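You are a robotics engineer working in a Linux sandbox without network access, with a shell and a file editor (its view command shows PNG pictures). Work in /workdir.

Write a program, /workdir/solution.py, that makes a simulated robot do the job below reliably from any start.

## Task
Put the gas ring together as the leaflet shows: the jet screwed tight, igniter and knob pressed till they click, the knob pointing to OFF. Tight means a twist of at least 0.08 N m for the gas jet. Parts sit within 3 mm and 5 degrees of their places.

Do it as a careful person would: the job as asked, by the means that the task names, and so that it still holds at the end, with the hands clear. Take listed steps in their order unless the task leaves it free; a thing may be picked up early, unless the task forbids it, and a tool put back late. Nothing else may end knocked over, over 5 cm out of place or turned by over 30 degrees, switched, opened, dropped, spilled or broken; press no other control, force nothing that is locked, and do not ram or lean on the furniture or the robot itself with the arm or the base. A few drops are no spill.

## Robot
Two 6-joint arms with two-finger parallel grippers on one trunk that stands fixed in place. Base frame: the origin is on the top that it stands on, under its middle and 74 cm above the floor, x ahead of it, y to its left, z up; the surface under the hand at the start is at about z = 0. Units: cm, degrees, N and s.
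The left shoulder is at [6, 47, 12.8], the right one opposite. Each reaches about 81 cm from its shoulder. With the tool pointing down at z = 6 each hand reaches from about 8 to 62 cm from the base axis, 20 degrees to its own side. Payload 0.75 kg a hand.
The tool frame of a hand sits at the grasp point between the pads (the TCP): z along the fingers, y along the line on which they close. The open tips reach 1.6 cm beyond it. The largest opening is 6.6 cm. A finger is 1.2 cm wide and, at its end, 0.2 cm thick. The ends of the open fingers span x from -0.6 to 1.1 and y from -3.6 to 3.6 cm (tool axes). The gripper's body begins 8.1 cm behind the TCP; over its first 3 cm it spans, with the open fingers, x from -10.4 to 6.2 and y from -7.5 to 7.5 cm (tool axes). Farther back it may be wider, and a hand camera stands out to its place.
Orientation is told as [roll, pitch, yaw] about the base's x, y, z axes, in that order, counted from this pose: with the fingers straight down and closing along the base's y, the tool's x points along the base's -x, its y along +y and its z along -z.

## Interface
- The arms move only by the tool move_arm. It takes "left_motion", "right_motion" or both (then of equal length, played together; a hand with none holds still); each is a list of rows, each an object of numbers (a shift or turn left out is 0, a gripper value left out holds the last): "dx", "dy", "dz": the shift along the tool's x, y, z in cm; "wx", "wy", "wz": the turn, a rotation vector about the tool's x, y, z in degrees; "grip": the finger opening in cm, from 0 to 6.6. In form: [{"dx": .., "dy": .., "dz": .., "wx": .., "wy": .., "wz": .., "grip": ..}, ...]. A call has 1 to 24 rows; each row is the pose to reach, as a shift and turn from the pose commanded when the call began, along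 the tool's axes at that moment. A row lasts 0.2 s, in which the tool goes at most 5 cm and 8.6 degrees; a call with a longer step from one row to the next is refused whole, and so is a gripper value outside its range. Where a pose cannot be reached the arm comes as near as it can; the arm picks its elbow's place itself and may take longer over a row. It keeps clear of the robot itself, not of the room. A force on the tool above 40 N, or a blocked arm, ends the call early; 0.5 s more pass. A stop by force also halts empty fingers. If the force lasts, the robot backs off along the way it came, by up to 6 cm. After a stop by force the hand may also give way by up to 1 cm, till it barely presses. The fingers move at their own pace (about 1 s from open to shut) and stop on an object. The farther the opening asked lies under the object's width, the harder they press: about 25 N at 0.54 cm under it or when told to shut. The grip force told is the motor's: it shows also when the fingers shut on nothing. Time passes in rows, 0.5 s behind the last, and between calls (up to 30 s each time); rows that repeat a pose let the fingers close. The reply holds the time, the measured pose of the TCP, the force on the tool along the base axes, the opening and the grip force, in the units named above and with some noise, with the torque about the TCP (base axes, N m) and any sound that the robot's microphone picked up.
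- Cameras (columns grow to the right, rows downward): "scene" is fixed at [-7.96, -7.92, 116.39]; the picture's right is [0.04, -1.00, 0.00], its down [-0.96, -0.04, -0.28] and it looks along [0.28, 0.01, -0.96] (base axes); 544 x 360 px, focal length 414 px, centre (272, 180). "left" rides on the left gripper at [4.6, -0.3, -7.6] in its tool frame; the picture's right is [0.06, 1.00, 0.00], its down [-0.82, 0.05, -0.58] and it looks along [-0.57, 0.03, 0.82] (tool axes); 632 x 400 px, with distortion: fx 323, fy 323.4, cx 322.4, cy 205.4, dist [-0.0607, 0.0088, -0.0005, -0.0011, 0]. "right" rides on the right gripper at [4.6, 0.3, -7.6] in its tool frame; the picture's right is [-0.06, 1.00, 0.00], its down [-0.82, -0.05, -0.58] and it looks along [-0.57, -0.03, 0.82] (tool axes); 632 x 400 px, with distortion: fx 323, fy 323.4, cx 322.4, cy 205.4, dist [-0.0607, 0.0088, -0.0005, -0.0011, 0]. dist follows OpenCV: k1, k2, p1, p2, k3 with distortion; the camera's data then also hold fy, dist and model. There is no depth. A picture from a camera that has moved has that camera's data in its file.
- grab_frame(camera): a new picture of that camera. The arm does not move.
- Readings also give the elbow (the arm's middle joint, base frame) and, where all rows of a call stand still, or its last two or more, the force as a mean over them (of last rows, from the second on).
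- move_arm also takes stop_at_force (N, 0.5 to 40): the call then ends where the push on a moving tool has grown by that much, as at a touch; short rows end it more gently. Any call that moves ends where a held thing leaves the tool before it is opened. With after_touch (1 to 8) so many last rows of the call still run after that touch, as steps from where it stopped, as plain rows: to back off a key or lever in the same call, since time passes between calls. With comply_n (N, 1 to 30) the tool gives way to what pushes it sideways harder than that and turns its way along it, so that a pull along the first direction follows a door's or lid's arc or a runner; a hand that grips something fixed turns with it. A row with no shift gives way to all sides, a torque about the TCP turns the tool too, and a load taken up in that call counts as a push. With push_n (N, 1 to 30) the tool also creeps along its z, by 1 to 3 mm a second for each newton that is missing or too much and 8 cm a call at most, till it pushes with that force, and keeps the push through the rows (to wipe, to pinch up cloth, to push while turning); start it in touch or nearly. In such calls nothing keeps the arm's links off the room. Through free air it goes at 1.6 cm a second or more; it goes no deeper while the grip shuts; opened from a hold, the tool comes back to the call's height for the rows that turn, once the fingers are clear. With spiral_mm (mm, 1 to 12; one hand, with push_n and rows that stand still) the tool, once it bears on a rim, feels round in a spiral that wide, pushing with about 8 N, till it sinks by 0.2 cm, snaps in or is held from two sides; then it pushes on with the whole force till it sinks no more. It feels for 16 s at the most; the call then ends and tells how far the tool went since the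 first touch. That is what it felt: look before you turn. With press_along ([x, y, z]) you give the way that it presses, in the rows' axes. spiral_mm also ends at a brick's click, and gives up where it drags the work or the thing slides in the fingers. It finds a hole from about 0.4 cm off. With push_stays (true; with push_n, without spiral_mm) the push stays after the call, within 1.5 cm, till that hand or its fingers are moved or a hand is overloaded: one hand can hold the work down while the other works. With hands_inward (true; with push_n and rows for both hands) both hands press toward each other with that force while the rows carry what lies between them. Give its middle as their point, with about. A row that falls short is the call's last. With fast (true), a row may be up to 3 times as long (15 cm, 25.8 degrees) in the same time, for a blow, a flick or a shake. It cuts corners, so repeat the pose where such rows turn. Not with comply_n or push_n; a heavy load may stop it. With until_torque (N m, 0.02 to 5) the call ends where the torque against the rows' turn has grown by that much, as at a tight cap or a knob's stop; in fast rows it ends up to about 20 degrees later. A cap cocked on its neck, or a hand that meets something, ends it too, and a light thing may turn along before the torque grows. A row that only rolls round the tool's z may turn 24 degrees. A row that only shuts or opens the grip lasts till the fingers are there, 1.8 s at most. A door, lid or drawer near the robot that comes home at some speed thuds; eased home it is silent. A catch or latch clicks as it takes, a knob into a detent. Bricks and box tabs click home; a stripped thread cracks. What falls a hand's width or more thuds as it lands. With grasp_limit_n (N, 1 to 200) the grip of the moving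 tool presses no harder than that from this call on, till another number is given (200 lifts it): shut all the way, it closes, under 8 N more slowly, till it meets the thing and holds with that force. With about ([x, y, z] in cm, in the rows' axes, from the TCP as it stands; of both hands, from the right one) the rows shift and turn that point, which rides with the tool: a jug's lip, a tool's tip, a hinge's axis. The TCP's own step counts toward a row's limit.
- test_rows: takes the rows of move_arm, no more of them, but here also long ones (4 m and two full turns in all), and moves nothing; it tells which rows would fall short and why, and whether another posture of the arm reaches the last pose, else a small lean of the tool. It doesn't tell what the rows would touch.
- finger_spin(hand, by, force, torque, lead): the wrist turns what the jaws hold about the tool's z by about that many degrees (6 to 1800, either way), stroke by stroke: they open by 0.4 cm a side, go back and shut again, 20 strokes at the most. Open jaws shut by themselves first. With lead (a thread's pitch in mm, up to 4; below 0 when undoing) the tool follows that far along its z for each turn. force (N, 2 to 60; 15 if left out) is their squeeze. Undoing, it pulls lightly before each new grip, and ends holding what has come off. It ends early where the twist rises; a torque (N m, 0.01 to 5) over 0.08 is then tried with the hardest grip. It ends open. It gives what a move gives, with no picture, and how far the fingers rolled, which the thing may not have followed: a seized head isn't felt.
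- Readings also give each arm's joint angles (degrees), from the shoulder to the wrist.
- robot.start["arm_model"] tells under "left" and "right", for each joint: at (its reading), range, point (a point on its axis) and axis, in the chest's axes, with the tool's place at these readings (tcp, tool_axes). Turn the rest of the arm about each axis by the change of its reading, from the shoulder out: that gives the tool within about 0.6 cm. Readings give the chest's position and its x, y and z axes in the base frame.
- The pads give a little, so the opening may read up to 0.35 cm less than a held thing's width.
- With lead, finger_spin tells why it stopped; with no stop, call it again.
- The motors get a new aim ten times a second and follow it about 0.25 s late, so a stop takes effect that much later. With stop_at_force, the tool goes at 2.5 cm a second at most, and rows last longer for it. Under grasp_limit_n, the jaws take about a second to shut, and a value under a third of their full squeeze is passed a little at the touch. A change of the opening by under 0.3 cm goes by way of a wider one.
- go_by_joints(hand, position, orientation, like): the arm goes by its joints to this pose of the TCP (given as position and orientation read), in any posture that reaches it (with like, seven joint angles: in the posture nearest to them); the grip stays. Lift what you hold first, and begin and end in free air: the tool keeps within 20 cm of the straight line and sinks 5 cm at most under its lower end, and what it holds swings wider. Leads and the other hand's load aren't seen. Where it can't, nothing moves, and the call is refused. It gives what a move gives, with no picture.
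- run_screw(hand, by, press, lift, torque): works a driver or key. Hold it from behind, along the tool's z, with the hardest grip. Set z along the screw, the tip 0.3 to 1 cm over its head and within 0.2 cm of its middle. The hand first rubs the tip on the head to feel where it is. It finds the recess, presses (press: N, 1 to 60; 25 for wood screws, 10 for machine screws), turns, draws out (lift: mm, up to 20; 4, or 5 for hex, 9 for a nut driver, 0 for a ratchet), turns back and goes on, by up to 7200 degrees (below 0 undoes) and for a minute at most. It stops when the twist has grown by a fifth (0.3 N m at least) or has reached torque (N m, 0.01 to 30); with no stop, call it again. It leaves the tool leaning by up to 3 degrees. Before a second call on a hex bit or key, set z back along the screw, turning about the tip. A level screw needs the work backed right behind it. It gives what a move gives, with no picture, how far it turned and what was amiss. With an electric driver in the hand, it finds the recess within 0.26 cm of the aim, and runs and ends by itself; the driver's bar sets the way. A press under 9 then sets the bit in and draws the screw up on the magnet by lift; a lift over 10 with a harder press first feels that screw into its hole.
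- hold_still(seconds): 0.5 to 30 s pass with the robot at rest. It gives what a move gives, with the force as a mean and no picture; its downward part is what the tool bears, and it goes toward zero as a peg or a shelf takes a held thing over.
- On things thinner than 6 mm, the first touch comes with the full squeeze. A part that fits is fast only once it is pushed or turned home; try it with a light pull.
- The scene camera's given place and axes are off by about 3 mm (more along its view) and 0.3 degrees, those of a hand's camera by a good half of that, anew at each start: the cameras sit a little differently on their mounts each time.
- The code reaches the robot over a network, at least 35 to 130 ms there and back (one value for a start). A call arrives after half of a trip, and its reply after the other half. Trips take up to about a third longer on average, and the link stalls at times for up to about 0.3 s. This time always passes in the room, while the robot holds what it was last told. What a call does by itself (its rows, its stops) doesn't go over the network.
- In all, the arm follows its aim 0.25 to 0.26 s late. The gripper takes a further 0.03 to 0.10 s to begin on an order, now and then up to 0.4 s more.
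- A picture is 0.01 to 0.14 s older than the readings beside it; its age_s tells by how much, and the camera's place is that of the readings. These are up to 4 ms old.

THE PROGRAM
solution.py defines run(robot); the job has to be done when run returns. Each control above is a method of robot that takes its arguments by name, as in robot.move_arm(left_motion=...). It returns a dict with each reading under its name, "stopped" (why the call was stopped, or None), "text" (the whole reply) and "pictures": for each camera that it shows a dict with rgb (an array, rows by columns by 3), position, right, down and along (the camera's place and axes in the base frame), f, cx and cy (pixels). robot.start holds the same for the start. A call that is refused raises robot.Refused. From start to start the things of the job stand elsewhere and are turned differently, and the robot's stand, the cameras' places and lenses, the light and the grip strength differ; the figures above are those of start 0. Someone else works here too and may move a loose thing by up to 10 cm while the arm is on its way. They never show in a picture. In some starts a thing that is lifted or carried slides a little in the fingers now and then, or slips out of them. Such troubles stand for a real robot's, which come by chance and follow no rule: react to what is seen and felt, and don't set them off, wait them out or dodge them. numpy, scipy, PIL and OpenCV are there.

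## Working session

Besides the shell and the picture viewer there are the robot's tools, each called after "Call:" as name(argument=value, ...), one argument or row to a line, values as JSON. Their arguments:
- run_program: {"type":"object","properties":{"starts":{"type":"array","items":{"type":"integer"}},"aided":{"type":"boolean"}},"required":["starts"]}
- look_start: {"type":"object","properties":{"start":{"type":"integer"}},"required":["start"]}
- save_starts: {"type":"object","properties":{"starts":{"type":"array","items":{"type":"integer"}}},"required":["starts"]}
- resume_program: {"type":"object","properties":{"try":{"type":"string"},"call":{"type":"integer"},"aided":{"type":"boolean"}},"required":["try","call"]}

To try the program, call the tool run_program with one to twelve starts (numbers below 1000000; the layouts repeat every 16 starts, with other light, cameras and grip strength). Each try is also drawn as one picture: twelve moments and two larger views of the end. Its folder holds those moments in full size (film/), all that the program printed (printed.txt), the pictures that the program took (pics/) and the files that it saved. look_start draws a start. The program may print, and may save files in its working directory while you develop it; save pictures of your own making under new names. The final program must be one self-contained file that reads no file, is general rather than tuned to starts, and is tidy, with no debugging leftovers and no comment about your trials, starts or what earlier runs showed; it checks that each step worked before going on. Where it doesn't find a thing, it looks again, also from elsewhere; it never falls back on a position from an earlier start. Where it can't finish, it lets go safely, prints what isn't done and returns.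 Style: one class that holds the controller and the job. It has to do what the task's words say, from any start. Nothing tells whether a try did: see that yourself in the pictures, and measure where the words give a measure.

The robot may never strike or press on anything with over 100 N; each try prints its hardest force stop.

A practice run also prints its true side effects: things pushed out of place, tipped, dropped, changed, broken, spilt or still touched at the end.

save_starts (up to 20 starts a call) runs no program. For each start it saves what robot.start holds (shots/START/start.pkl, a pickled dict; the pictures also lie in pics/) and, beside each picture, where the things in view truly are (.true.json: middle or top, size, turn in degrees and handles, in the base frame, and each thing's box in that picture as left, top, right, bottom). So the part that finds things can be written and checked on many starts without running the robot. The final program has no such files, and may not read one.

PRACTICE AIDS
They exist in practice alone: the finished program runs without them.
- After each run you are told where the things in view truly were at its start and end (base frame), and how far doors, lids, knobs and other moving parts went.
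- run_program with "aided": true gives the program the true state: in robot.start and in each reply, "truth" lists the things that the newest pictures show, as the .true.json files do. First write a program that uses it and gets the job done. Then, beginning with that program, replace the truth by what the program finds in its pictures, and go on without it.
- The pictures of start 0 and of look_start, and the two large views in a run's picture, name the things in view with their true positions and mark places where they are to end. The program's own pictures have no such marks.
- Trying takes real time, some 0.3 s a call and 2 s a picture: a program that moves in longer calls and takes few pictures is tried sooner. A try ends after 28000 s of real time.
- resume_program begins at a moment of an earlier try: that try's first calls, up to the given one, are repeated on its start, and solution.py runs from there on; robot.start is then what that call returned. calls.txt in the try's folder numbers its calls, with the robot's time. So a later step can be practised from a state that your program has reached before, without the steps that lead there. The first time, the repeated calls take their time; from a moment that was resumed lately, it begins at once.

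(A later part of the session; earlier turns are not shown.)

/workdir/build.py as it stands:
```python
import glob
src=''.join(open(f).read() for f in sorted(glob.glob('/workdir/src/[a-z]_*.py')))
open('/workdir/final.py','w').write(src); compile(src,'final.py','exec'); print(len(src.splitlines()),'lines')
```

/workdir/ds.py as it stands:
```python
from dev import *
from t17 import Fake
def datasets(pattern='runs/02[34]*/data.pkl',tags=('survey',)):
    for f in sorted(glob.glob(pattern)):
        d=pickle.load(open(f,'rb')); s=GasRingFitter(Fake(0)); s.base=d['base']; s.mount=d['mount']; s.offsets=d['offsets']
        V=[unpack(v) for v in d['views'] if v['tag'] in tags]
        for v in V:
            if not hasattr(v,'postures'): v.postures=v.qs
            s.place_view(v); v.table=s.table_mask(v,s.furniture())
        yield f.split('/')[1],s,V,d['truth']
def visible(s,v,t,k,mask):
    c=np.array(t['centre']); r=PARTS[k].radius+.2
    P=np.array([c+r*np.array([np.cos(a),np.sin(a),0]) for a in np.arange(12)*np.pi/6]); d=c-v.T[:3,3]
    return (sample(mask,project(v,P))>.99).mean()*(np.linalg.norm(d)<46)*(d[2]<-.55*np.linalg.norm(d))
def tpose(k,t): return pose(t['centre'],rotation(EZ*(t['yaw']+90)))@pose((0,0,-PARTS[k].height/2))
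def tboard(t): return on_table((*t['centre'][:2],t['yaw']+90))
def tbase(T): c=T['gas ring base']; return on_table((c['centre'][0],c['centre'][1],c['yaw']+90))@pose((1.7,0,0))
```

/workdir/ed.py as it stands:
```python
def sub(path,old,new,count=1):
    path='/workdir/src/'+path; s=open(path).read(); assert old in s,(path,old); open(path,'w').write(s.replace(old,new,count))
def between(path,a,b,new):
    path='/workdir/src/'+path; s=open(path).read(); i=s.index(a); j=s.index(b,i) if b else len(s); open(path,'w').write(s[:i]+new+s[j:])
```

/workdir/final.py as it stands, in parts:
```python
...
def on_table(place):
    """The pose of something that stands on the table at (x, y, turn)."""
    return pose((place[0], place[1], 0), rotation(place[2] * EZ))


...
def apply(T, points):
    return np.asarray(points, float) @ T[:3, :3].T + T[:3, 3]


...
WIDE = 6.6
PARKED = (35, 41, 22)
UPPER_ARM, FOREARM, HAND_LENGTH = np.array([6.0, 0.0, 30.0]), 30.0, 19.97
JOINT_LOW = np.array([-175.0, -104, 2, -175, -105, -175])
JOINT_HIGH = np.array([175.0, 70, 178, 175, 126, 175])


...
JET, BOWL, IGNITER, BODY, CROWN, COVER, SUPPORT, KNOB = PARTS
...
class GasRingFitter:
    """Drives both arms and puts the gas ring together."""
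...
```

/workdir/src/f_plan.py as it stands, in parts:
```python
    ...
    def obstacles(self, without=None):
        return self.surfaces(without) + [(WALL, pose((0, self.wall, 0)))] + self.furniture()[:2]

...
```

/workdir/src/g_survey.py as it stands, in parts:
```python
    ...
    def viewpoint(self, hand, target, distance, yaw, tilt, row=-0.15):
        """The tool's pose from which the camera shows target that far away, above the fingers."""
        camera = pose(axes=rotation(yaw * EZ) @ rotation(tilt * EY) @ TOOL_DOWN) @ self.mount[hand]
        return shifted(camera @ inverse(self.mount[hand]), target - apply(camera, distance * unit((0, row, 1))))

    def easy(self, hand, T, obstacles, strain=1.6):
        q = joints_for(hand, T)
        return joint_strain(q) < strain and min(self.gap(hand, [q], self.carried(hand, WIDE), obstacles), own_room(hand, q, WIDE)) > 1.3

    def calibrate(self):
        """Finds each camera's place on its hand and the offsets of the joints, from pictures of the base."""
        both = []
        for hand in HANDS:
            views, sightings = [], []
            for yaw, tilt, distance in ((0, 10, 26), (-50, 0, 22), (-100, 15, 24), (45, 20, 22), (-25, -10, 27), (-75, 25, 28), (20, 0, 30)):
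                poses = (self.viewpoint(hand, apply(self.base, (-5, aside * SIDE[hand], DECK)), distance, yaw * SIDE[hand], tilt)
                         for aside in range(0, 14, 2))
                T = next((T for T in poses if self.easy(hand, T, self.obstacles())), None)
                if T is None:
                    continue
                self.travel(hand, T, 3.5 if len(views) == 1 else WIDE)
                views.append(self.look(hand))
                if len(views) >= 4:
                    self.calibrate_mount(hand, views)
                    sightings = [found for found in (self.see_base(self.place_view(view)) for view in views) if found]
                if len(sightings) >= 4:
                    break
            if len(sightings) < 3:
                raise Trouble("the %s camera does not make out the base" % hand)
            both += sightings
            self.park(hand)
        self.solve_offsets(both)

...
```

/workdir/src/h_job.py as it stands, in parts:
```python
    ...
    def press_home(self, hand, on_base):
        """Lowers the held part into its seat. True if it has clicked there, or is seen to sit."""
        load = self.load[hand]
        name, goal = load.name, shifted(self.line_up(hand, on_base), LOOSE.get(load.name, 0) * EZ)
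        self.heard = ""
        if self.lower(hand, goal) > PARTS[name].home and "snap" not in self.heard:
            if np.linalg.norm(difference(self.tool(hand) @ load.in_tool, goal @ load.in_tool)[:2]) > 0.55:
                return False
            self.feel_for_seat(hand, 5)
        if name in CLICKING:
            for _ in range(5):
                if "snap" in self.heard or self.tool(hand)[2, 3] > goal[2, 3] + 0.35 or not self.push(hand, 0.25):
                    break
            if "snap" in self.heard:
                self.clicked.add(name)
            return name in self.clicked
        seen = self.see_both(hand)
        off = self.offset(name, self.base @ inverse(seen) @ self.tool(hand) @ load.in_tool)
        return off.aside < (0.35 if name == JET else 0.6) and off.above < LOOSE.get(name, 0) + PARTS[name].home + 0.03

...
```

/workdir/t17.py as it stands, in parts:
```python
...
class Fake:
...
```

```bash
cd /workdir && cat > t59.py <<'E'
from rv import *
s=GasRingFitter(Fake(13))
V=((0, 10, 26), (-50, 0, 22), (-100, 15, 24), (45, 20, 22), (-25, -10, 27), (-75, 25, 28), (20, 0, 30),(-80, -15, 23), (15, -20, 22), (-50, -30, 25), (75, 20, 21), (-115, -20, 22), (-15, -35, 22),(110,25,22))
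for x in (32,36.7,41):
 for y in (-8,0,9.3,15):
  s.base=on_table((x,y,0)); hand='right'; out=[]
  for yaw, tilt, distance in V:
    out.append(next((aside for aside in range(0, 14, 2) if s.easy(hand,s.viewpoint(hand, apply(s.base, (-5, aside * SIDE[hand], DECK)), distance, yaw * SIDE[hand], tilt),s.obstacles())),'-'))
  print(x,y,' '.join(str(o).rjust(2) for o in out))
E
python t59.py; sed -n '/CHECKPOINT 155/,/CHECKPOINT 196/p;/CHECKPOINT 311/,/CHECKPOINT 434/p' runs/034_start15/log.txt | cut -c1-160
```

```text
32 -8  0  0  0  0  0  8  0  0  0  0  0  0  0  0
32 0  2  0  4  0  0  -  4  0  2  0  0  0  6  4
32 9.3 12  6  -  8  2  - 12  0 10  0  6  0  - 12
32 15  - 10  -  -  8  -  -  2  -  0 10  4  -  -
36.7 -8  0  0  0  0  0 10  0  0  0  0  0  0  0  0
36.7 0  4  0  6  2  0  -  6  0  2  0  0  0  0  0
36.7 9.3  -  8  - 12  2  -  -  0 12  0  8  2  8  4
36.7 15  - 12  -  -  8  -  -  4  -  0  -  8  - 10
41 -8  0  0  0  0  0  -  0  0  0  0  0  0  0  0
41 0  8  0  8  6  0  -  6  0  2  0  2  0  0  0
41 9.3  - 10  -  -  4  -  -  0 12  0 10  6  2  6
41 15  -  -  -  - 10  -  -  6  -  0  - 12  6 10
CHECKPOINT 155 drip bowl t=265 real=387
located drip bowl #160 [51.61 -28.09 0.90] err[0.11 0.21 -0.18] T0/0 y-1
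approach drip bowl right tilt -25 cost 2.2 pad [0.35 1.05] goal [35.41 8.47 4.57] T0 real=396
  down q0.59 err[0.10 0.17 -0.19] T0/0 y0 miss [-0.09 0.08 -0.07 0.13 0.62 -0.06] #172 F[-1.40 -0.50 3.90] w5.62
  load q0.51 s0.68 [-0.02 0.02 -0.00 -0.37 -0.16 -0.22] err[0.06 0.16 -0.10] T1/1 y1 #175 F[1.00 0.40 -4.50] w3.92
  load q0.47 s0.61 [0.26 -0.01 0.36 -0.81 -0.04 -1.64] err[-0.05 0.31 -0.07] T0/0 y-1 #177 F[-2.20 -4.80 -1.60] w3.89
     base [0.00 0.10 0.07 0.05 0.04 -0.06]
      SEEN [0.10 -0.17 3.21] y1.9 t0.1 TRUE [0.10 -0.17 3.31] y3.0 t0
  load q0.47 s0.58 [0.12 -0.07 -0.06 -0.23 -0.63 0.69] err[-0.11 0.13 -0.06] T1/1 y-2 #180 F[0.10 0.70 -0.50] w3.89
     base [0.00 0.01 0.05 0.01 -0.09 0.11]
      SEEN [-0.04 -0.14 1.98] y-0.7 t1.0 TRUE [-0.00 0.03 2.12] y1.0 t1
  lined up [-0.02 0.02 1.64 0.71 0.49 0.15] #181 F[0.20 0.60 0.80] w3.89
  lowered -0.09 [0.08 0.04 -0.09 -0.09 0.12 -0.31] #186 F[-2.00 -5.50 11.40] w3.86 TRUE [0.10 0.23 0.12] y2.0 t0
  load q0.51 s0.76 [-0.11 0.05 0.03 -0.51 -0.63 -0.62] err[-0.10 0.23 -0.11] T1/0 y-2 #187 F[-2.00 -5.50 11.40] w3.86
     base [-0.03 -0.07 0.07 -0.12 0.03 0.00]
      SEEN [0.13 0.23 -0.09] y0.5 t0.7 TRUE [0.10 0.23 0.12] y2.0 t0
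  press_home True #187 F[-2.00 -5.50 11.40] w3.86
     base [0.02 0.03 0.04 -0.06 0.02 -0.08]
INSPECT drip bowl #191 q0.37 SEEN [0.23 0.22 -0.07] y1.2 t0.9 TRUE [0.10 0.13 0.12] y1.0 t0 False
     base [0.04 -0.14 -0.05 0.07 -0.05 0.13]
INSPECT drip bowl #196 q0.74 SEEN [0.06 0.15 -0.02] y0.9 t0.1 TRUE [0.10 0.13 0.12] y1.0 t0 True
located drip bowl #196 [35.50 8.55 4.55] err[-0.10 0.16 -0.14] T0/0 y-0
CHECKPOINT 196 igniter t=316 real=453
CHECKPOINT 311 burner cover t=464 real=668
located burner cover #316 [24.73 -35.97 1.09] err[0.12 0.23 0.09] T0/0
approach burner cover right tilt 25 cost 2.1 pad [0.35 1.05] goal [35.42 8.39 8.05] T0 real=677
  down q0.85 err[0.09 0.26 -0.03] T0/0 miss [0.06 0.03 0.07 0.07 -0.23 0.19] #321 F[0.60 -0.30 1.80] w6.61
  load q0.92 s0.97 [0.00 -0.01 0.04 0.03 -0.05 0.05] err[0.09 0.19 -0.05] T0/1 #324 F[0.00 0.30 -4.10] w5.90
    #325 t=484.1 ['heard: thud']
    #326 t=485.2 ['stopped in row 3 (right hand): the held thing left the tool; the commanded pose is now the measured one']
!! TROUBLE in try_part #326 the burner cover slipped out of the fingers
  examine failed burner cover #331 2 [32.71 -1.59 6.00] err[0.41 4.81 6.00] T0/0
located burner cover #335 [32.36 -6.17 0.01] err[0.06 0.23 0.01] T0/0
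approach burner cover right tilt -25 cost 2.3 pad [0.35 1.05] goal [35.42 8.39 8.05] T0 real=716
  down q0.61 err[0.02 0.21 0.01] T1/0 miss [0.04 -0.01 -0.11 -0.08 0.07 -0.28] #342 F[0.00 -0.20 0.50] w6.62
  load q0.82 s0.95 [-0.04 -0.00 0.03 0.04 -0.28 -0.05] err[-0.02 0.25 0.03] T0/1 #345 F[1.10 0.10 -4.60] w5.90
  load q0.71 s0.91 [0.01 -0.00 -0.00 0.02 0.16 -0.03] err[-0.09 0.22 -0.05] T0/1 #347 F[-2.60 -5.20 -2.80] w5.90
     base [-0.02 0.23 -0.00 -0.03 -0.05 -0.33]
      SEEN [-0.02 -0.33 2.95] y-29.7 t0.4 TRUE [0.00 -0.17 2.95] y160.0 t1
  load q0.31 s0.29 [-0.00 -0.00 -0.02 -0.09 0.80 0.11] err[-0.13 0.23 -0.01] T1/1 #354 F[0.00 0.40 -3.20] w5.90
     base [0.01 -0.05 0.01 0.10 0.09 0.13]
      SEEN [-0.05 -0.01 1.12] y-30.0 t1.1 TRUE [-0.00 0.03 1.15] y160.0 t1
  lined up [0.10 0.06 0.95 -1.11 -0.13 -0.22] #362 F[2.10 3.20 -1.80] w5.90
  lowered 0.44 [0.16 0.16 0.44 0.64 -0.27 -0.33] #364 F[2.30 5.10 2.90] w5.90 TRUE [0.20 0.13 0.45] y159.0 t1
    #365 t=543.3 ['the right tool went since the first touch: [-0.06, 0.46, -0.04]']
  SPIRAL [-0.09 0.46 -0.03 1.25 -0.61 -0.78] #365 F[2.30 4.10 6.80] w5.90 TRUE [0.09 0.63 0.45] y158.0 t8
  load q0.54 s0.79 [0.17 0.12 -0.06 1.31 4.28 -1.77] err[-0.30 0.16 -0.05] T3/8 #366 F[2.30 4.10 6.80] w5.90
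     base [-0.02 -0.04 0.09 -0.19 0.09 -0.00]
      SEEN [-0.11 0.52 0.32] y-30.1 t2.5 TRUE [0.09 0.63 0.45] y158.0 t8
  press_home True #366 F[2.30 4.10 6.80] w5.90
     base [0.01 0.03 0.04 -0.10 0.07 0.02]
INSPECT burner cover #370 q0.14 SEEN [-0.11 0.53 0.40] y-30.1 t2.7 TRUE [0.00 -0.07 0.05] y158.0 t0 False
!! TROUBLE in try_part #370 the burner cover does not show where it was put
     base [0.04 -0.16 -0.04 -0.03 -0.07 0.04]
INSPECT burner cover #376 q0.43 SEEN [-0.05 0.09 0.22] y-30.2 t2.0 TRUE [0.00 -0.07 0.05] y158.0 t0 True
located burner cover #376 [35.39 8.50 8.27] err[-0.10 0.32 0.17] T2/0
CHECKPOINT 376 pan support t=558 real=866
located pan support #380 [38.52 36.35 0.97] err[0.03 0.15 -0.19] T0/0 y-1
approach pan support left tilt -5 cost 0.8 pad [0.35 1.05] goal [35.45 8.43 6.12] T0 real=874
  down q0.80 err[0.10 0.13 -0.14] T0/0 y-1 miss [0.01 0.06 -0.18 -0.07 0.22 -0.40] #391 F[2.50 -1.20 -1.80] w6.19
  load q0.83 s0.95 [-0.08 0.06 -0.04 -0.52 -0.11 -0.23] err[0.14 0.10 -0.02] T0/0 y0 #394 F[0.30 -0.20 -9.40] w4.69
    #395 t=581.2 ['stopped in row 9 (left hand): the held thing left the tool; the commanded pose is now the measured one']
!! TROUBLE in try_part #395 the pan support slipped out of the fingers
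located pan support #400 [40.71 30.59 0.52] err[0.06 0.21 -0.14] T3/3 y-0
approach pan support left tilt -5 cost 0.8 pad [0.35 1.05] goal [35.45 8.43 6.12] T0 real=904
  down q0.64 err[0.02 0.13 -0.12] T3/3 y-0 miss [-0.00 0.00 -0.08 0.35 -0.11 0.28] #406 F[0.60 -0.40 0.30] w6.15
  load q0.61 s0.72 [-0.01 0.06 0.02 -0.48 0.42 0.30] err[-0.00 0.08 -0.05] T3/3 y-0 #409 F[1.40 0.00 -7.30] w4.68
  load q0.70 s0.86 [0.01 0.01 0.05 0.23 -0.37 -0.15] err[-0.05 0.14 0.00] T1/0 y0 #412 F[-0.50 -0.40 -3.60] w4.68
     base [0.00 -0.01 0.01 -0.03 0.05 0.03]
      SEEN [-0.06 -0.22 2.55] y-179.8 t0.8 TRUE [-0.10 -0.17 2.54] y90.0 t0
  load q0.70 s0.88 [-0.01 -0.00 -0.01 -0.13 -0.01 0.01] err[-0.09 0.13 0.05] T1/1 y0 #422 F[-1.00 1.40 -4.50] w4.68
     base [0.00 -0.01 -0.04 -0.03 0.03 0.04]
      SEEN [0.20 -0.08 1.13] y179.9 t1.2 TRUE [0.20 -0.07 1.04] y90.0 t1
  lined up [0.03 -0.03 0.77 1.71 1.58 -0.09] #427 F[-3.40 5.00 -6.10] w4.68
  lowered 0.05 [0.09 -0.07 0.04 -0.10 -0.35 -0.01] #429 F[3.40 -5.00 -0.30] w4.68 TRUE [0.10 -0.07 0.04] y90.0 t0
  load q0.72 s0.92 [0.02 0.00 -0.04 0.00 0.37 -0.00] err[-0.13 0.18 0.00] T0/0 y-0 #430 F[3.40 -5.00 -0.30] w4.68
     base [-0.04 0.03 0.01 0.02 -0.01 -0.06]
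      SEEN [0.09 -0.08 0.03] y-179.9 t0.2 TRUE [0.10 -0.07 0.04] y90.0 t0
  press_home True #430 F[3.40 -5.00 -0.30] w4.68
     base [0.03 0.01 -0.01 -0.02 0.03 0.05]
INSPECT pan support #434 q0.75 SEEN [0.03 -0.04 0.05] y180.0 t0.1 TRUE [0.10 -0.07 0.04] y90.0 t0 True
CHECKPOINT 434 control knob t=621 real=968
```

```bash
cd /workdir && cat > e1.py <<'E'
from ed import *
sub('g_survey.py','''            for yaw, tilt, distance in ((0, 10, 26), (-50, 0, 22), (-100, 15, 24), (45, 20, 22), (-25, -10, 27), (-75, 25, 28), (20, 0, 30)):
''','''            for yaw, tilt, distance in CALIBRATION_VIEWS:
''')
sub('b_kin.py','''PARKED = (35, 41, 22)
''','''PARKED = (35, 41, 22)
# The hand's turn and lean, and the camera's distance, for the pictures of the base that calibrate an arm.
CALIBRATION_VIEWS = ((0, 10, 26), (-50, 0, 22), (-100, 15, 24), (45, 20, 22), (-25, -10, 27), (-80, -15, 23), (75, 20, 21),
                     (-50, -30, 25), (-115, -20, 22), (-15, -35, 22), (110, 25, 22), (-75, 25, 28), (20, 0, 30))
''')
sub('h_job.py','''(0.35 if name == JET else 0.6)''','''(0.35 if name == JET else 0.45)''')
E
python e1.py && python build.py && cp final.py solution.py; sed -n '/CHECKPOINT 346/,/CHECKPOINT 383/p' runs/034_start18/log.txt | cut -c1-160;  sed -n '/CHECKPOINT 316/,/CHECKPOINT 374/p' runs/034_start25/log.txt | cut -c1-160 | head -14
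```

```text
2108 lines
CHECKPOINT 346 pan support t=489 real=686
located pan support #351 [33.94 38.97 1.16] err[-0.45 -0.13 -0.00] T0/0 y0
approach pan support left tilt 0 cost 0.6 pad [0.35 1.05] goal [36.24 3.99 6.12] T0 real=697
  down q0.80 err[-0.39 -0.17 0.04] T0/0 y0 miss [0.05 -0.04 0.05 -0.18 -0.33 0.08] #357 F[0.70 0.00 1.90] w6.19
  load q0.76 s0.90 [0.03 0.04 -0.06 -0.33 -0.27 -0.03] err[-0.40 -0.14 0.11] T1/1 y-0 #360 F[1.60 -0.70 -7.30] w4.69
  load q0.74 s0.89 [-0.02 -0.00 0.04 0.09 -0.15 -0.01] err[-0.46 -0.18 -0.03] T0/0 y0 #362 F[-3.00 5.30 -5.50] w4.69
     base [0.01 -0.00 -0.06 -0.08 -0.24 0.00]
      SEEN [-0.13 -0.49 2.77] y-0.4 t0.5 TRUE [0.00 -0.40 2.74] y180.0 t0
  load q0.70 s0.87 [0.02 0.00 -0.05 -0.20 0.27 0.02] err[-0.39 -0.17 0.04] T0/0 y-1 #366 F[0.30 -1.10 -6.40] w4.69
     base [0.01 -0.01 -0.06 -0.16 -0.19 0.02]
      SEEN [-0.03 -0.00 1.03] y0.0 t0.4 TRUE [0.00 0.10 0.94] y181.0 t0
  lined up [0.03 -0.03 0.69 0.95 0.59 0.01] #370 F[-0.90 3.80 -5.50] w4.69
  lowered 0.22 [0.00 -0.02 0.20 -0.18 0.15 0.03] #372 F[2.00 -2.20 2.60] w4.69 TRUE [0.10 0.00 0.14] y180.0 t1
    #373 t=537.7 ['the left tool went since the first touch: [-0.1, -0.09, -0.21]']
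  SPIRAL [-0.09 -0.10 -0.22 -0.53 -0.67 0.07] #373 F[4.20 -1.90 2.40] w4.68 TRUE [0.00 0.00 0.04] y180.0 t0
  load q0.69 s0.87 [0.05 0.00 -0.04 0.55 0.96 0.23] err[-0.42 -0.16 -0.01] T0/0 y0 #374 F[4.20 -1.90 2.40] w4.68
     base [0.03 -0.03 -0.08 -0.11 -0.23 -0.02]
      SEEN [-0.06 -0.06 0.11] y-0.1 t0.2 TRUE [0.00 0.00 0.04] y180.0 t0
  press_home True #374 F[4.20 -1.90 2.40] w4.68
     base [0.01 -0.03 -0.04 -0.11 -0.17 -0.08]
INSPECT pan support #378 q0.36 SEEN [-0.07 -0.06 0.03] y-0.1 t0.2 TRUE [0.00 0.10 0.34] y180.0 t0 True
!! TROUBLE in try_part #378 the pan support does not show where it was put
     base [0.03 0.11 -0.05 0.17 -0.10 -0.00]
INSPECT pan support #383 q0.79 SEEN [0.06 -0.02 0.01] y-0.0 t0.1 TRUE [0.10 0.00 0.04] y180.0 t0 True
located pan support #383 [36.29 4.04 6.13] err[-0.41 -0.06 -0.03] T0/0 y0
CHECKPOINT 383 control knob t=547 real=832
CHECKPOINT 316 burner cover t=452 real=664
located burner cover #320 [20.02 -41.06 0.19] err[-0.54 -0.28 -0.01] T5/5
approach burner cover right tilt 10 cost 1.0 pad [0.35 1.05] goal [36.33 -6.36 8.05] T0 real=674
  down q0.66 err[-0.59 -0.29 0.00] T5/5 miss [0.07 -0.02 -0.03 0.13 -0.00 -0.04] #326 F[0.50 -0.10 1.70] w6.59
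  load q0.91 s0.96 [-0.00 -0.00 0.04 0.18 -0.06 0.09] err[-0.50 -0.18 0.03] T5/5 #329 F[-0.40 0.10 -3.60] w5.88
    #330 t=475.0 ['stopped in row 10 (right hand): the held thing left the tool; the commanded pose is now the measured one']
!! TROUBLE in try_part #330 the burner cover slipped out of the fingers
  examine failed burner cover #335 2 [29.59 -30.01 1.00] err[4.29 8.79 0.00] T0/0
  examine failed burner cover #339 2 [24.87 -39.00 0.99] err[-6.92 5.50 -0.01] T0/0
located burner cover #343 [31.26 -44.77 0.98] err[-0.54 -0.27 -0.02] T0/0
approach burner cover right tilt 0 cost 0.6 pad [0.35 1.05] goal [36.33 -6.36 8.05] T0 real=714
  down q0.92 err[-0.57 -0.35 -0.00] T0/0 miss [0.06 0.04 0.05 0.12 -0.31 0.12] #351 F[1.00 0.00 2.00] w6.60
  load q0.92 s0.99 [-0.00 -0.00 0.02 -0.10 -0.25 0.00] err[-0.62 -0.27 -0.05] T0/0 #354 F[0.90 -0.30 -3.40] w5.87
  load q0.62 s0.57 [0.00 -0.00 0.00 0.01 0.04 -0.00] err[-0.32 -0.29 -0.00] T0/1 #356 F[-3.60 -4.10 -3.20] w5.87
```

Call:
run_program(
  starts=[45,49,51,52,55,48],
)

```text
start 45: the program ran to its end; ended at 573 s after 407 calls; force stops 0; side effects: none; picture: runs/035_start45/film.png
truly, at the start (base frame, cm): gas ring base middle [35.0, 9.0, 3.8], turned -90.0 degrees; drip bowl middle [45.2, -24.7, 1.9], turned -160.0 degrees; burner body middle [16.4, -21.5, 1.7], turned -100.0 degrees; flame crown middle [30.9, -32.6, 1.7], turned 114.0 degrees; burner cover middle [20.8, -7.4, 0.7], turned 176.0 degrees; pan support middle [40.9, 40.0, 3.4], turned -105.0 degrees; gas jet middle [15.6, 35.2, 0.9], turned 129.0 degrees; igniter middle [38.5, 26.2, 1.7], turned 139.0 degrees; control knob middle [22.4, 38.7, 2.2], turned -28.0 degrees; blue board middle [36.8, 42.1, 1.0], turned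 -105.0 degrees; blue board middle [36.5, -20.5, 0.5], turned -78.0 degrees; leaflet middle [60.5, 9.0, 13.3], turned -90.0 degrees
truly, at the end (base frame, cm): gas ring base middle [35.0, 9.0, 3.8], turned -90.0 degrees; drip bowl middle [36.6, 8.9, 5.5], turned -91.0 degrees; burner body middle [36.7, 9.0, 6.3], turned 34.0 degrees; flame crown middle [36.6, 9.0, 8.1], turned -36.0 degrees; burner cover middle [36.6, 9.1, 8.8], turned -170.0 degrees; pan support middle [36.7, 9.0, 8.4], turned -180.0 degrees; igniter middle [33.0, 9.0, 6.4], turned 140.0 degrees; control knob middle [24.2, 9.0, 7.4], turned -90.0 degrees; blue board middle [36.8, 42.1, 1.0], turned -105.0 degrees; blue board middle [36.5, -20.5, 0.5], turned -78.0 degrees; leaflet middle [60.5, 9.0, 13.3], turned -90.0 degrees
The gas ring is put together.

start 49: the program ran to its end; ended at 694 s after 485 calls; force stops 0; side effects: none; picture: runs/035_start49/film.png
truly, at the start (base frame, cm): gas ring base middle [30.0, -6.0, 3.8], turned -90.0 degrees; drip bowl middle [38.6, -44.0, 1.9], turned -91.0 degrees; burner body middle [13.1, -23.7, 2.7], turned 81.0 degrees; flame crown middle [30.2, -57.3, 0.7], turned 99.0 degrees; burner cover middle [9.8, -12.6, 0.7], turned -115.0 degrees; pan support middle [35.8, 24.3, 3.4], turned -103.0 degrees; gas jet middle [15.4, 16.0, 0.9], turned -64.0 degrees; control knob middle [18.3, 40.8, 1.8], turned 49.0 degrees; leaflet middle [56.8, -3.6, 13.3], turned -89.0 degrees; blue board middle [31.6, 26.3, 1.0], turned -103.0 degrees; blue board middle [28.4, -33.4, 0.5], turned -84.0 degrees
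truly, at the end (base frame, cm): gas ring base middle [30.0, -6.1, 3.8], turned -90.0 degrees; drip bowl middle [31.7, -6.0, 5.5], turned -89.0 degrees; burner body middle [31.7, -6.0, 6.3], turned 66.0 degrees; flame crown middle [31.7, -6.0, 8.1], turned 129.0 degrees; burner cover middle [31.7, -5.9, 8.8], turned -73.0 degrees; pan support middle [31.7, -6.1, 8.4], turned 180.0 degrees; igniter middle [28.0, -6.1, 6.4], turned -23.0 degrees; control knob middle [19.2, -6.0, 7.4], turned -90.0 degrees; blue board middle [28.4, -33.4, 0.5], turned -84.0 degrees; blue board middle [31.6, 26.3, 1.0], turned -103.0 degrees; leaflet middle [56.8, -3.6, 13.3], turned -89.0 degrees
The gas ring is put together.

start 51: the program ran to its end; ended at 1534 s after 906 calls; force stops 0; side effects: ring grate is still touched; picture: runs/035_start51/film.png
truly, at the start (base frame, cm): gas ring base middle [35.0, -1.5, 3.8], turned -92.0 degrees; drip bowl middle [36.2, -46.3, 1.9], turned -69.0 degrees; burner body middle [19.6, -31.7, 2.7], turned 152.0 degrees; flame crown middle [13.6, -11.1, 0.7], turned 133.0 degrees; burner cover middle [21.6, -46.4, 1.7], turned 101.0 degrees; pan support middle [37.1, 28.9, 3.4], turned -95.0 degrees; igniter middle [45.4, 13.6, 0.5], turned -12.0 degrees; control knob middle [20.9, 14.8, 1.2], turned -98.0 degrees; leaflet middle [60.5, -1.0, 13.3], turned -90.0 degrees; blue board middle [34.2, -34.8, 0.5], turned -82.0 degrees; blue board middle [32.7, 30.2, 1.0], turned -95.0 degrees
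truly, at the end (base frame, cm): gas ring base middle [34.4, -1.6, 3.8], turned -90.0 degrees; drip bowl middle [36.1, -1.5, 5.5], turned -90.0 degrees; burner body middle [36.1, -1.6, 6.3], turned 158.0 degrees; flame crown middle [36.1, -1.5, 8.1], turned 90.0 degrees; burner cover middle [36.1, -1.5, 8.8], turned 91.0 degrees; pan support middle [34.4, 35.4, 17.9], turned -117.0 degrees; control knob middle [14.2, 17.7, 1.2], turned -30.0 degrees; blue board middle [34.2, -34.8, 0.5], turned -82.0 degrees; blue board middle [32.7, 30.2, 1.0], turned -95.0 degrees; leaflet middle [58.6, -5.3, 13.3], turned -82.0 degrees
Not fitted: pan support, control knob (the pan support was not found).

start 52: the program ran to its end; ended at 609 s after 452 calls; force stops 0; side effects: none; picture: runs/035_start52/film.png
truly, at the start (base frame, cm): gas ring base middle [35.0, -6.0, 3.8], turned -90.0 degrees; drip bowl middle [49.2, -40.5, 1.9], turned -78.0 degrees; burner body middle [15.2, -12.4, 1.7], turned 177.0 degrees; flame crown middle [18.5, -24.0, 1.2], turned 72.0 degrees; burner cover middle [16.2, -34.9, 0.7], turned 121.0 degrees; pan support middle [44.3, 29.9, 2.9], turned 90.0 degrees; control knob middle [39.2, 15.3, 2.2], turned 59.0 degrees; blue board middle [36.3, 27.2, 1.0], turned -100.0 degrees; leaflet middle [61.3, -6.1, 13.3], turned -90.0 degrees; blue board middle [35.9, -35.4, 0.5], turned -77.0 degrees
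truly, at the end (base frame, cm): gas ring base middle [35.0, -6.0, 3.8], turned -90.0 degrees; drip bowl middle [36.8, -6.1, 5.5], turned -92.0 degrees; flame crown middle [36.8, -6.0, 8.1], turned 14.0 degrees; burner cover middle [36.8, -5.9, 8.8], turned 121.0 degrees; pan support middle [36.7, -6.0, 8.4], turned 0.0 degrees; control knob middle [24.2, -6.0, 7.4], turned -90.0 degrees; blue board middle [35.9, -35.4, 0.5], turned -77.0 degrees; blue board middle [36.3, 27.2, 1.0], turned -100.0 degrees
The gas ring is put together.

start 55: the program ran to its end; ended at 592 s after 444 calls; force stops 0; side effects: none; picture: runs/035_start55/film.png
truly, at the start (base frame, cm): gas ring base middle [30.0, 4.0, 3.8], turned -90.0 degrees; drip bowl middle [33.9, -20.7, 1.9], turned 25.0 degrees; flame crown middle [37.3, -35.5, 1.7], turned 64.0 degrees; burner cover middle [10.3, -9.3, 0.7], turned 4.0 degrees; pan support middle [32.5, 28.1, 3.4], turned -18.0 degrees; igniter middle [20.6, 44.5, 2.7], turned 79.0 degrees; control knob middle [24.8, 48.8, 1.9], turned -33.0 degrees; leaflet middle [55.5, 4.0, 13.3], turned -90.0 degrees; blue board middle [31.5, -25.5, 0.5], turned -78.0 degrees; blue board middle [31.5, 33.5, 1.0], turned -102.0 degrees
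truly, at the end (base frame, cm): gas ring base middle [30.0, 4.0, 3.8], turned -90.0 degrees; drip bowl middle [31.6, 4.0, 5.5], turned -92.0 degrees; burner cover middle [31.7, 4.0, 8.8], turned 36.0 degrees; pan support middle [31.8, 4.0, 8.4], turned 0.0 degrees; igniter middle [28.0, 4.0, 6.4], turned 68.0 degrees; control knob middle [19.2, 4.0, 7.4], turned -90.0 degrees; blue board middle [31.5, 33.3, 1.0], turned -102.0 degrees; blue board middle [31.5, -25.5, 0.5], turned -78.0 degrees; leaflet middle [55.5, 4.0, 13.3], turned -90.0 degrees
The gas ring is put together.

start 48: the program ran to its end; ended at 141 s after 31 calls; force stops 0; side effects: none; picture: runs/035_start48/film.png
truly, at the start (base frame, cm): gas ring base middle [35.0, -6.0, 3.8], turned -90.0 degrees; drip bowl middle [45.4, -42.7, 1.9], turned -170.0 degrees; burner body middle [17.5, -25.4, 1.7], turned -56.0 degrees; flame crown middle [22.4, -43.5, 1.7], turned -23.0 degrees; burner cover middle [25.0, -54.6, 0.9], turned -160.0 degrees; pan support middle [41.1, 32.6, 2.9], turned 155.0 degrees; control knob middle [15.4, 32.8, 1.2], turned 121.0 degrees; blue board middle [34.4, 25.1, 1.0], turned -95.0 degrees; blue board middle [33.6, -38.7, 0.5], turned -84.0 degrees; leaflet middle [61.6, -3.4, 13.3], turned -92.0 degrees
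truly, at the end (base frame, cm): gas ring base middle [35.0, -6.0, 3.8], turned -90.0 degrees; drip bowl middle [45.4, -42.7, 1.9], turned -170.0 degrees; burner body middle [17.5, -25.4, 1.7], turned -56.0 degrees; flame crown middle [22.4, -43.5, 1.7], turned -23.0 degrees; burner cover middle [25.0, -54.6, 0.9], turned -160.0 degrees; pan support middle [41.1, 32.6, 2.9], turned 155.0 degrees; control knob middle [15.4, 32.8, 1.2], turned 121.0 degrees; blue board middle [33.6, -38.7, 0.5], turned -84.0 degrees; blue board middle [34.4, 25.1, 1.0], turned -95.0 degrees
Not fitted: gas jet, drip bowl, igniter, burner body, flame crown, burner cover, pan support, control knob (the base was not found).
```

View /workdir/runs/035_start51/film.png

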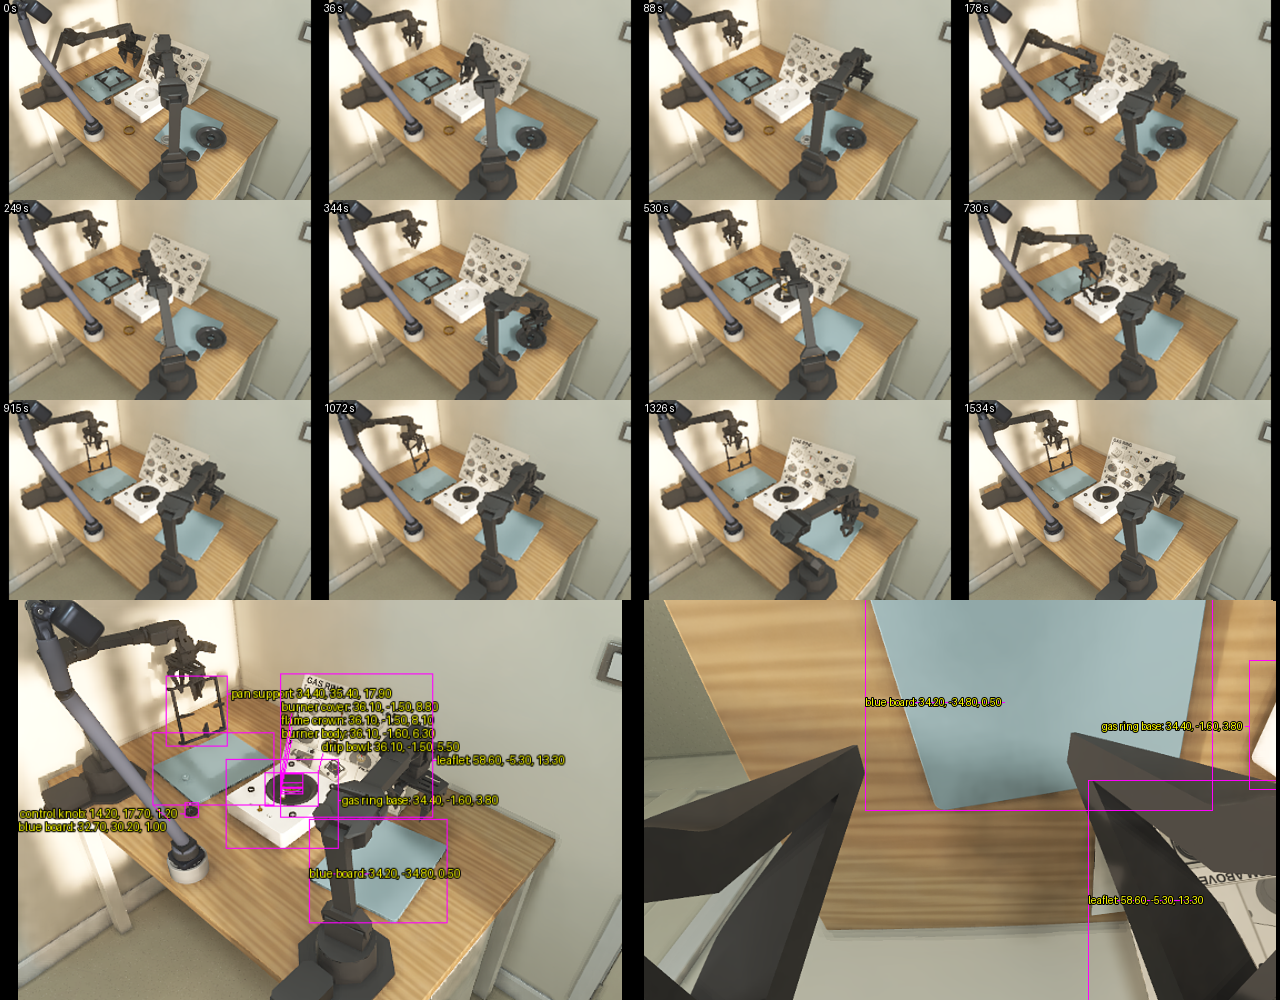

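```bash
cd /workdir; cp final.py final_035.py; ls runs/035_start48/pics | head -30; ls runs/035_start51/pics | wc -l; ls runs/035_start51/film; cat runs/035_start48/calls.txt | head -14
```

```text
000_left.json
000_left.png
000_right.json
000_right.png
000_scene.json
000_scene.png
006_scene.json
006_scene.png
010_scene.json
010_scene.png
014_scene.json
014_scene.png
018_scene.json
018_scene.png
022_scene.json
022_scene.png
026_scene.json
026_scene.png
030_scene.json
030_scene.png
034_scene.json
034_scene.png
038_scene.json
038_scene.png
564
00_0s.png
01_36s.png
02_88s.png
03_178s.png
04_249s.png
05_344s.png
06_530s.png
07_730s.png
08_915s.png
09_1072s.png
10_1326s.png
11_1534s.png
1 0.8 s go_by_joints
2 3.2 s move_arm
3 4.0 s go_by_joints
4 6.1 s move_arm
5 6.2 s grab_frame
6 18.9 s move_arm
7 20.3 s move_arm
8 20.4 s grab_frame
9 33.6 s move_arm
10 35.6 s move_arm
11 35.7 s grab_frame
12 48.5 s move_arm
13 49.9 s move_arm
14 50.0 s grab_frame
```

```bash
cd /workdir && ls runs/035_start51/pics/*.png | xargs -n1 basename | tr '\n' ' ' | cut -c1-3500; echo; awk '$2>600 && $2<760 && $4=="grab_frame"{printf "%s@%s ",$1,$2}' runs/035_start51/calls.txt; cat runs/035_start51/pics/000_left.json | head -c 600
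```

```text
000_left.png 000_right.png 000_scene.png 006_scene.png 008_left.png 011_left.png 013_left.png 016_left.png 020_right.png 022_right.png 024_right.png 027_right.png 031_right.png 034_left.png 037_left.png 040_right.png 043_right.png 047_left.png 049_left.png 053_right.png 056_right.png 058_right.png 062_left.png 066_right.png 068_right.png 072_left.png 074_left.png 078_right.png 082_left.png 085_left.png 087_left.png 090_left.png 092_left.png 096_left.png 099_left.png 109_left.png 111_left.png 113_left.png 115_left.png 119_left.png 126_left.png 129_left.png 132_left.png 139_left.png 143_left.png 146_right.png 152_right.png 156_right.png 158_right.png 161_right.png 164_right.png 225_right.png 227_right.png 229_right.png 231_right.png 236_right.png 240_right.png 242_right.png 249_right.png 264_right.png 268_right.png 270_right.png 273_right.png 276_left.png 278_left.png 281_left.png 283_left.png 290_left.png 292_left.png 301_left.png 304_left.png 307_right.png 309_right.png 314_right.png 316_right.png 320_right.png 328_right.png 330_right.png 332_right.png 334_right.png 338_right.png 346_right.png 348_right.png 358_right.png 373_right.png 377_right.png 379_right.png 381_right.png 383_right.png 388_right.png 394_right.png 397_right.png 399_right.png 412_right.png 416_right.png 418_right.png 420_right.png 423_right.png 426_right.png 432_right.png 436_right.png 438_right.png 440_right.png 442_right.png 444_right.png 450_right.png 456_right.png 458_right.png 461_right.png 465_right.png 469_right.png 472_left.png 474_left.png 477_left.png 482_left.png 489_left.png 491_left.png 501_left.png 512_left.png 523_left.png 525_left.png 535_left.png 548_left.png 552_left.png 554_left.png 556_left.png 558_left.png 561_left.png 563_left.png 565_left.png 567_left.png 570_right.png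 572_right.png 574_right.png 579_left.png 581_left.png 585_right.png 587_right.png 590_left.png 593_right.png 596_left.png 599_right.png 602_left.png 604_left.png 607_left.png 610_right.png 612_right.png 614_right.png 617_left.png 620_right.png 622_right.png 625_left.png 632_left.png 635_right.png 637_right.png 639_right.png 641_left.png 643_left.png 646_right.png 648_right.png 651_left.png 653_left.png 657_right.png 659_right.png 662_left.png 664_left.png 667_right.png 670_left.png 672_left.png 675_right.png 677_right.png 679_right.png 683_left.png 685_left.png 688_right.png 690_right.png 692_right.png 697_left.png 700_right.png 702_right.png 706_left.png 708_left.png 710_left.png 714_left.png 718_left.png 720_left.png 722_left.png 725_right.png 727_right.png 729_right.png 732_left.png 735_left.png 738_right.png 740_right.png 742_right.png 745_left.png 747_left.png 750_right.png 752_right.png 755_left.png 758_right.png 761_left.png 764_left.png 767_right.png 769_right.png 772_left.png 774_left.png 776_left.png 779_right.png 781_right.png 783_right.png 785_right.png 788_left.png 790_left.png 793_left.png 796_right.png 798_right.png 800_right.png 802_right.png 805_left.png 807_left.png 809_left.png 811_left.png 814_right.png 816_right.png 819_left.png 821_left.png 824_right.png 827_right.png 830_left.png 833_right.png 835_right.png 838_left.png 841_right.png 844_left.png 848_left.png 851_right.png 854_left.png 857_right.png 860_right.png 863_left.png 867_left.png 869_left.png 872_right.png 874_right.png 876_right.png 878_right.png 881_left.png 883_left.png 886_right.png 888_right.png 891_left.png 893_left.png 895_left.png 897_left.png 901_right.png 903_right.png 905_right.png 909_le

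417@603.8 420@605.9 424@609.6 428@613.7 431@618.7 433@620.7 435@624.3 440@628.3 447@635.3 449@638.5 459@648.0 469@658.3 480@671.0 482@672.4 492@682.7 504@703.8 508@709.0 510@712.0 512@719.6 514@724.8 516@730.5 518@734.3 520@737.1 522@741.1 525@746.1 527@749.3 529@754.5 {"position": [29.82, 7.46, 31.44], "right": [-0.054, 0.9984, 0.0143], "down": [0.8225, 0.0364, 0.5675], "along": [0.5661, 0.0425, -0.8233], "f": 323.0, "cx": 322.4, "cy": 205.4, "fy": 323.4, "dist": [-0.0607, 0.0088, -0.0005, -0.0011, 0], "model": "radial", "age_s": 0.094}
```

View /workdir/runs/035_start48/pics/006_scene.png

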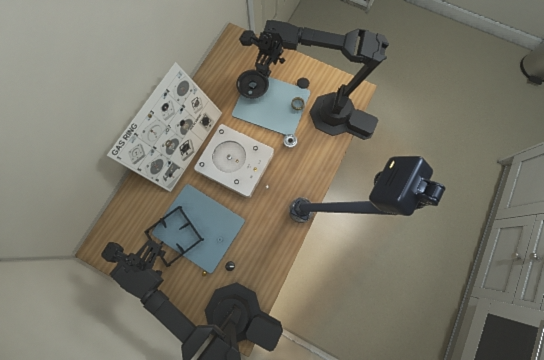

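```bash
cd /workdir && python - <<'E'
import cv2,numpy as np
ns=[477,482,489,491,501,512,523,525,535,548,552,554]
ims=[]
for n in ns:
    im=cv2.imread(f'runs/035_start51/pics/{n:03d}_left.png'); im=(255*(im/255)**.7).astype(np.uint8); im=cv2.resize(im,(474,300)); cv2.putText(im,str(n),(5,20),0,.7,(0,255,255),2); ims.append(im)
cv2.imwrite('v/a.png',np.vstack([np.hstack(ims[i:i+3]) for i in range(0,12,3)]))
E
sed -n '440,514p' runs/035_start51/calls.txt | awk '{printf "%s:%s:%s ",$1,$2,substr($4,1,2)}'
```

```text
440:628.3:gr 441:629.8:mo 442:630.6:mo 443:631.4:mo 444:632.2:mo 445:633.9:mo 446:635.2:mo 447:635.3:gr 448:638.4:mo 449:638.5:gr 450:639.7:mo 451:641.0:mo 452:642.3:mo 453:643.3:mo 454:644.3:mo 455:645.5:mo 456:646.3:mo 457:647.1:mo 458:647.9:mo 459:648.0:gr 460:649.2:mo 461:650.5:mo 462:651.7:mo 463:652.9:mo 464:653.9:mo 465:655.1:mo 466:656.1:mo 467:657.2:mo 468:658.2:mo 469:658.3:gr 470:659.6:mo 471:660.8:mo 472:662.0:mo 473:663.4:mo 474:664.4:mo 475:665.8:mo 476:666.9:mo 477:668.3:mo 478:669.4:mo 479:670.9:mo 480:671.0:gr 481:672.3:mo 482:672.4:gr 483:673.7:mo 484:674.7:mo 485:675.7:mo 486:676.9:mo 487:678.0:mo 488:679.4:mo 489:680.4:mo 490:681.6:mo 491:682.6:mo 492:682.7:gr 493:683.9:mo 494:685.5:mo 495:687.1:mo 496:688.7:mo 497:690.8:mo 498:693.2:mo 499:694.3:mo 500:695.1:go 501:696.8:mo 502:697.7:go 503:703.7:mo 504:703.8:gr 505:706.9:mo 506:707.7:go 507:708.9:mo 508:709.0:gr 509:711.9:mo 510:712.0:gr 511:719.5:mo 512:719.6:gr 513:724.7:mo 514:724.8:gr 
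```

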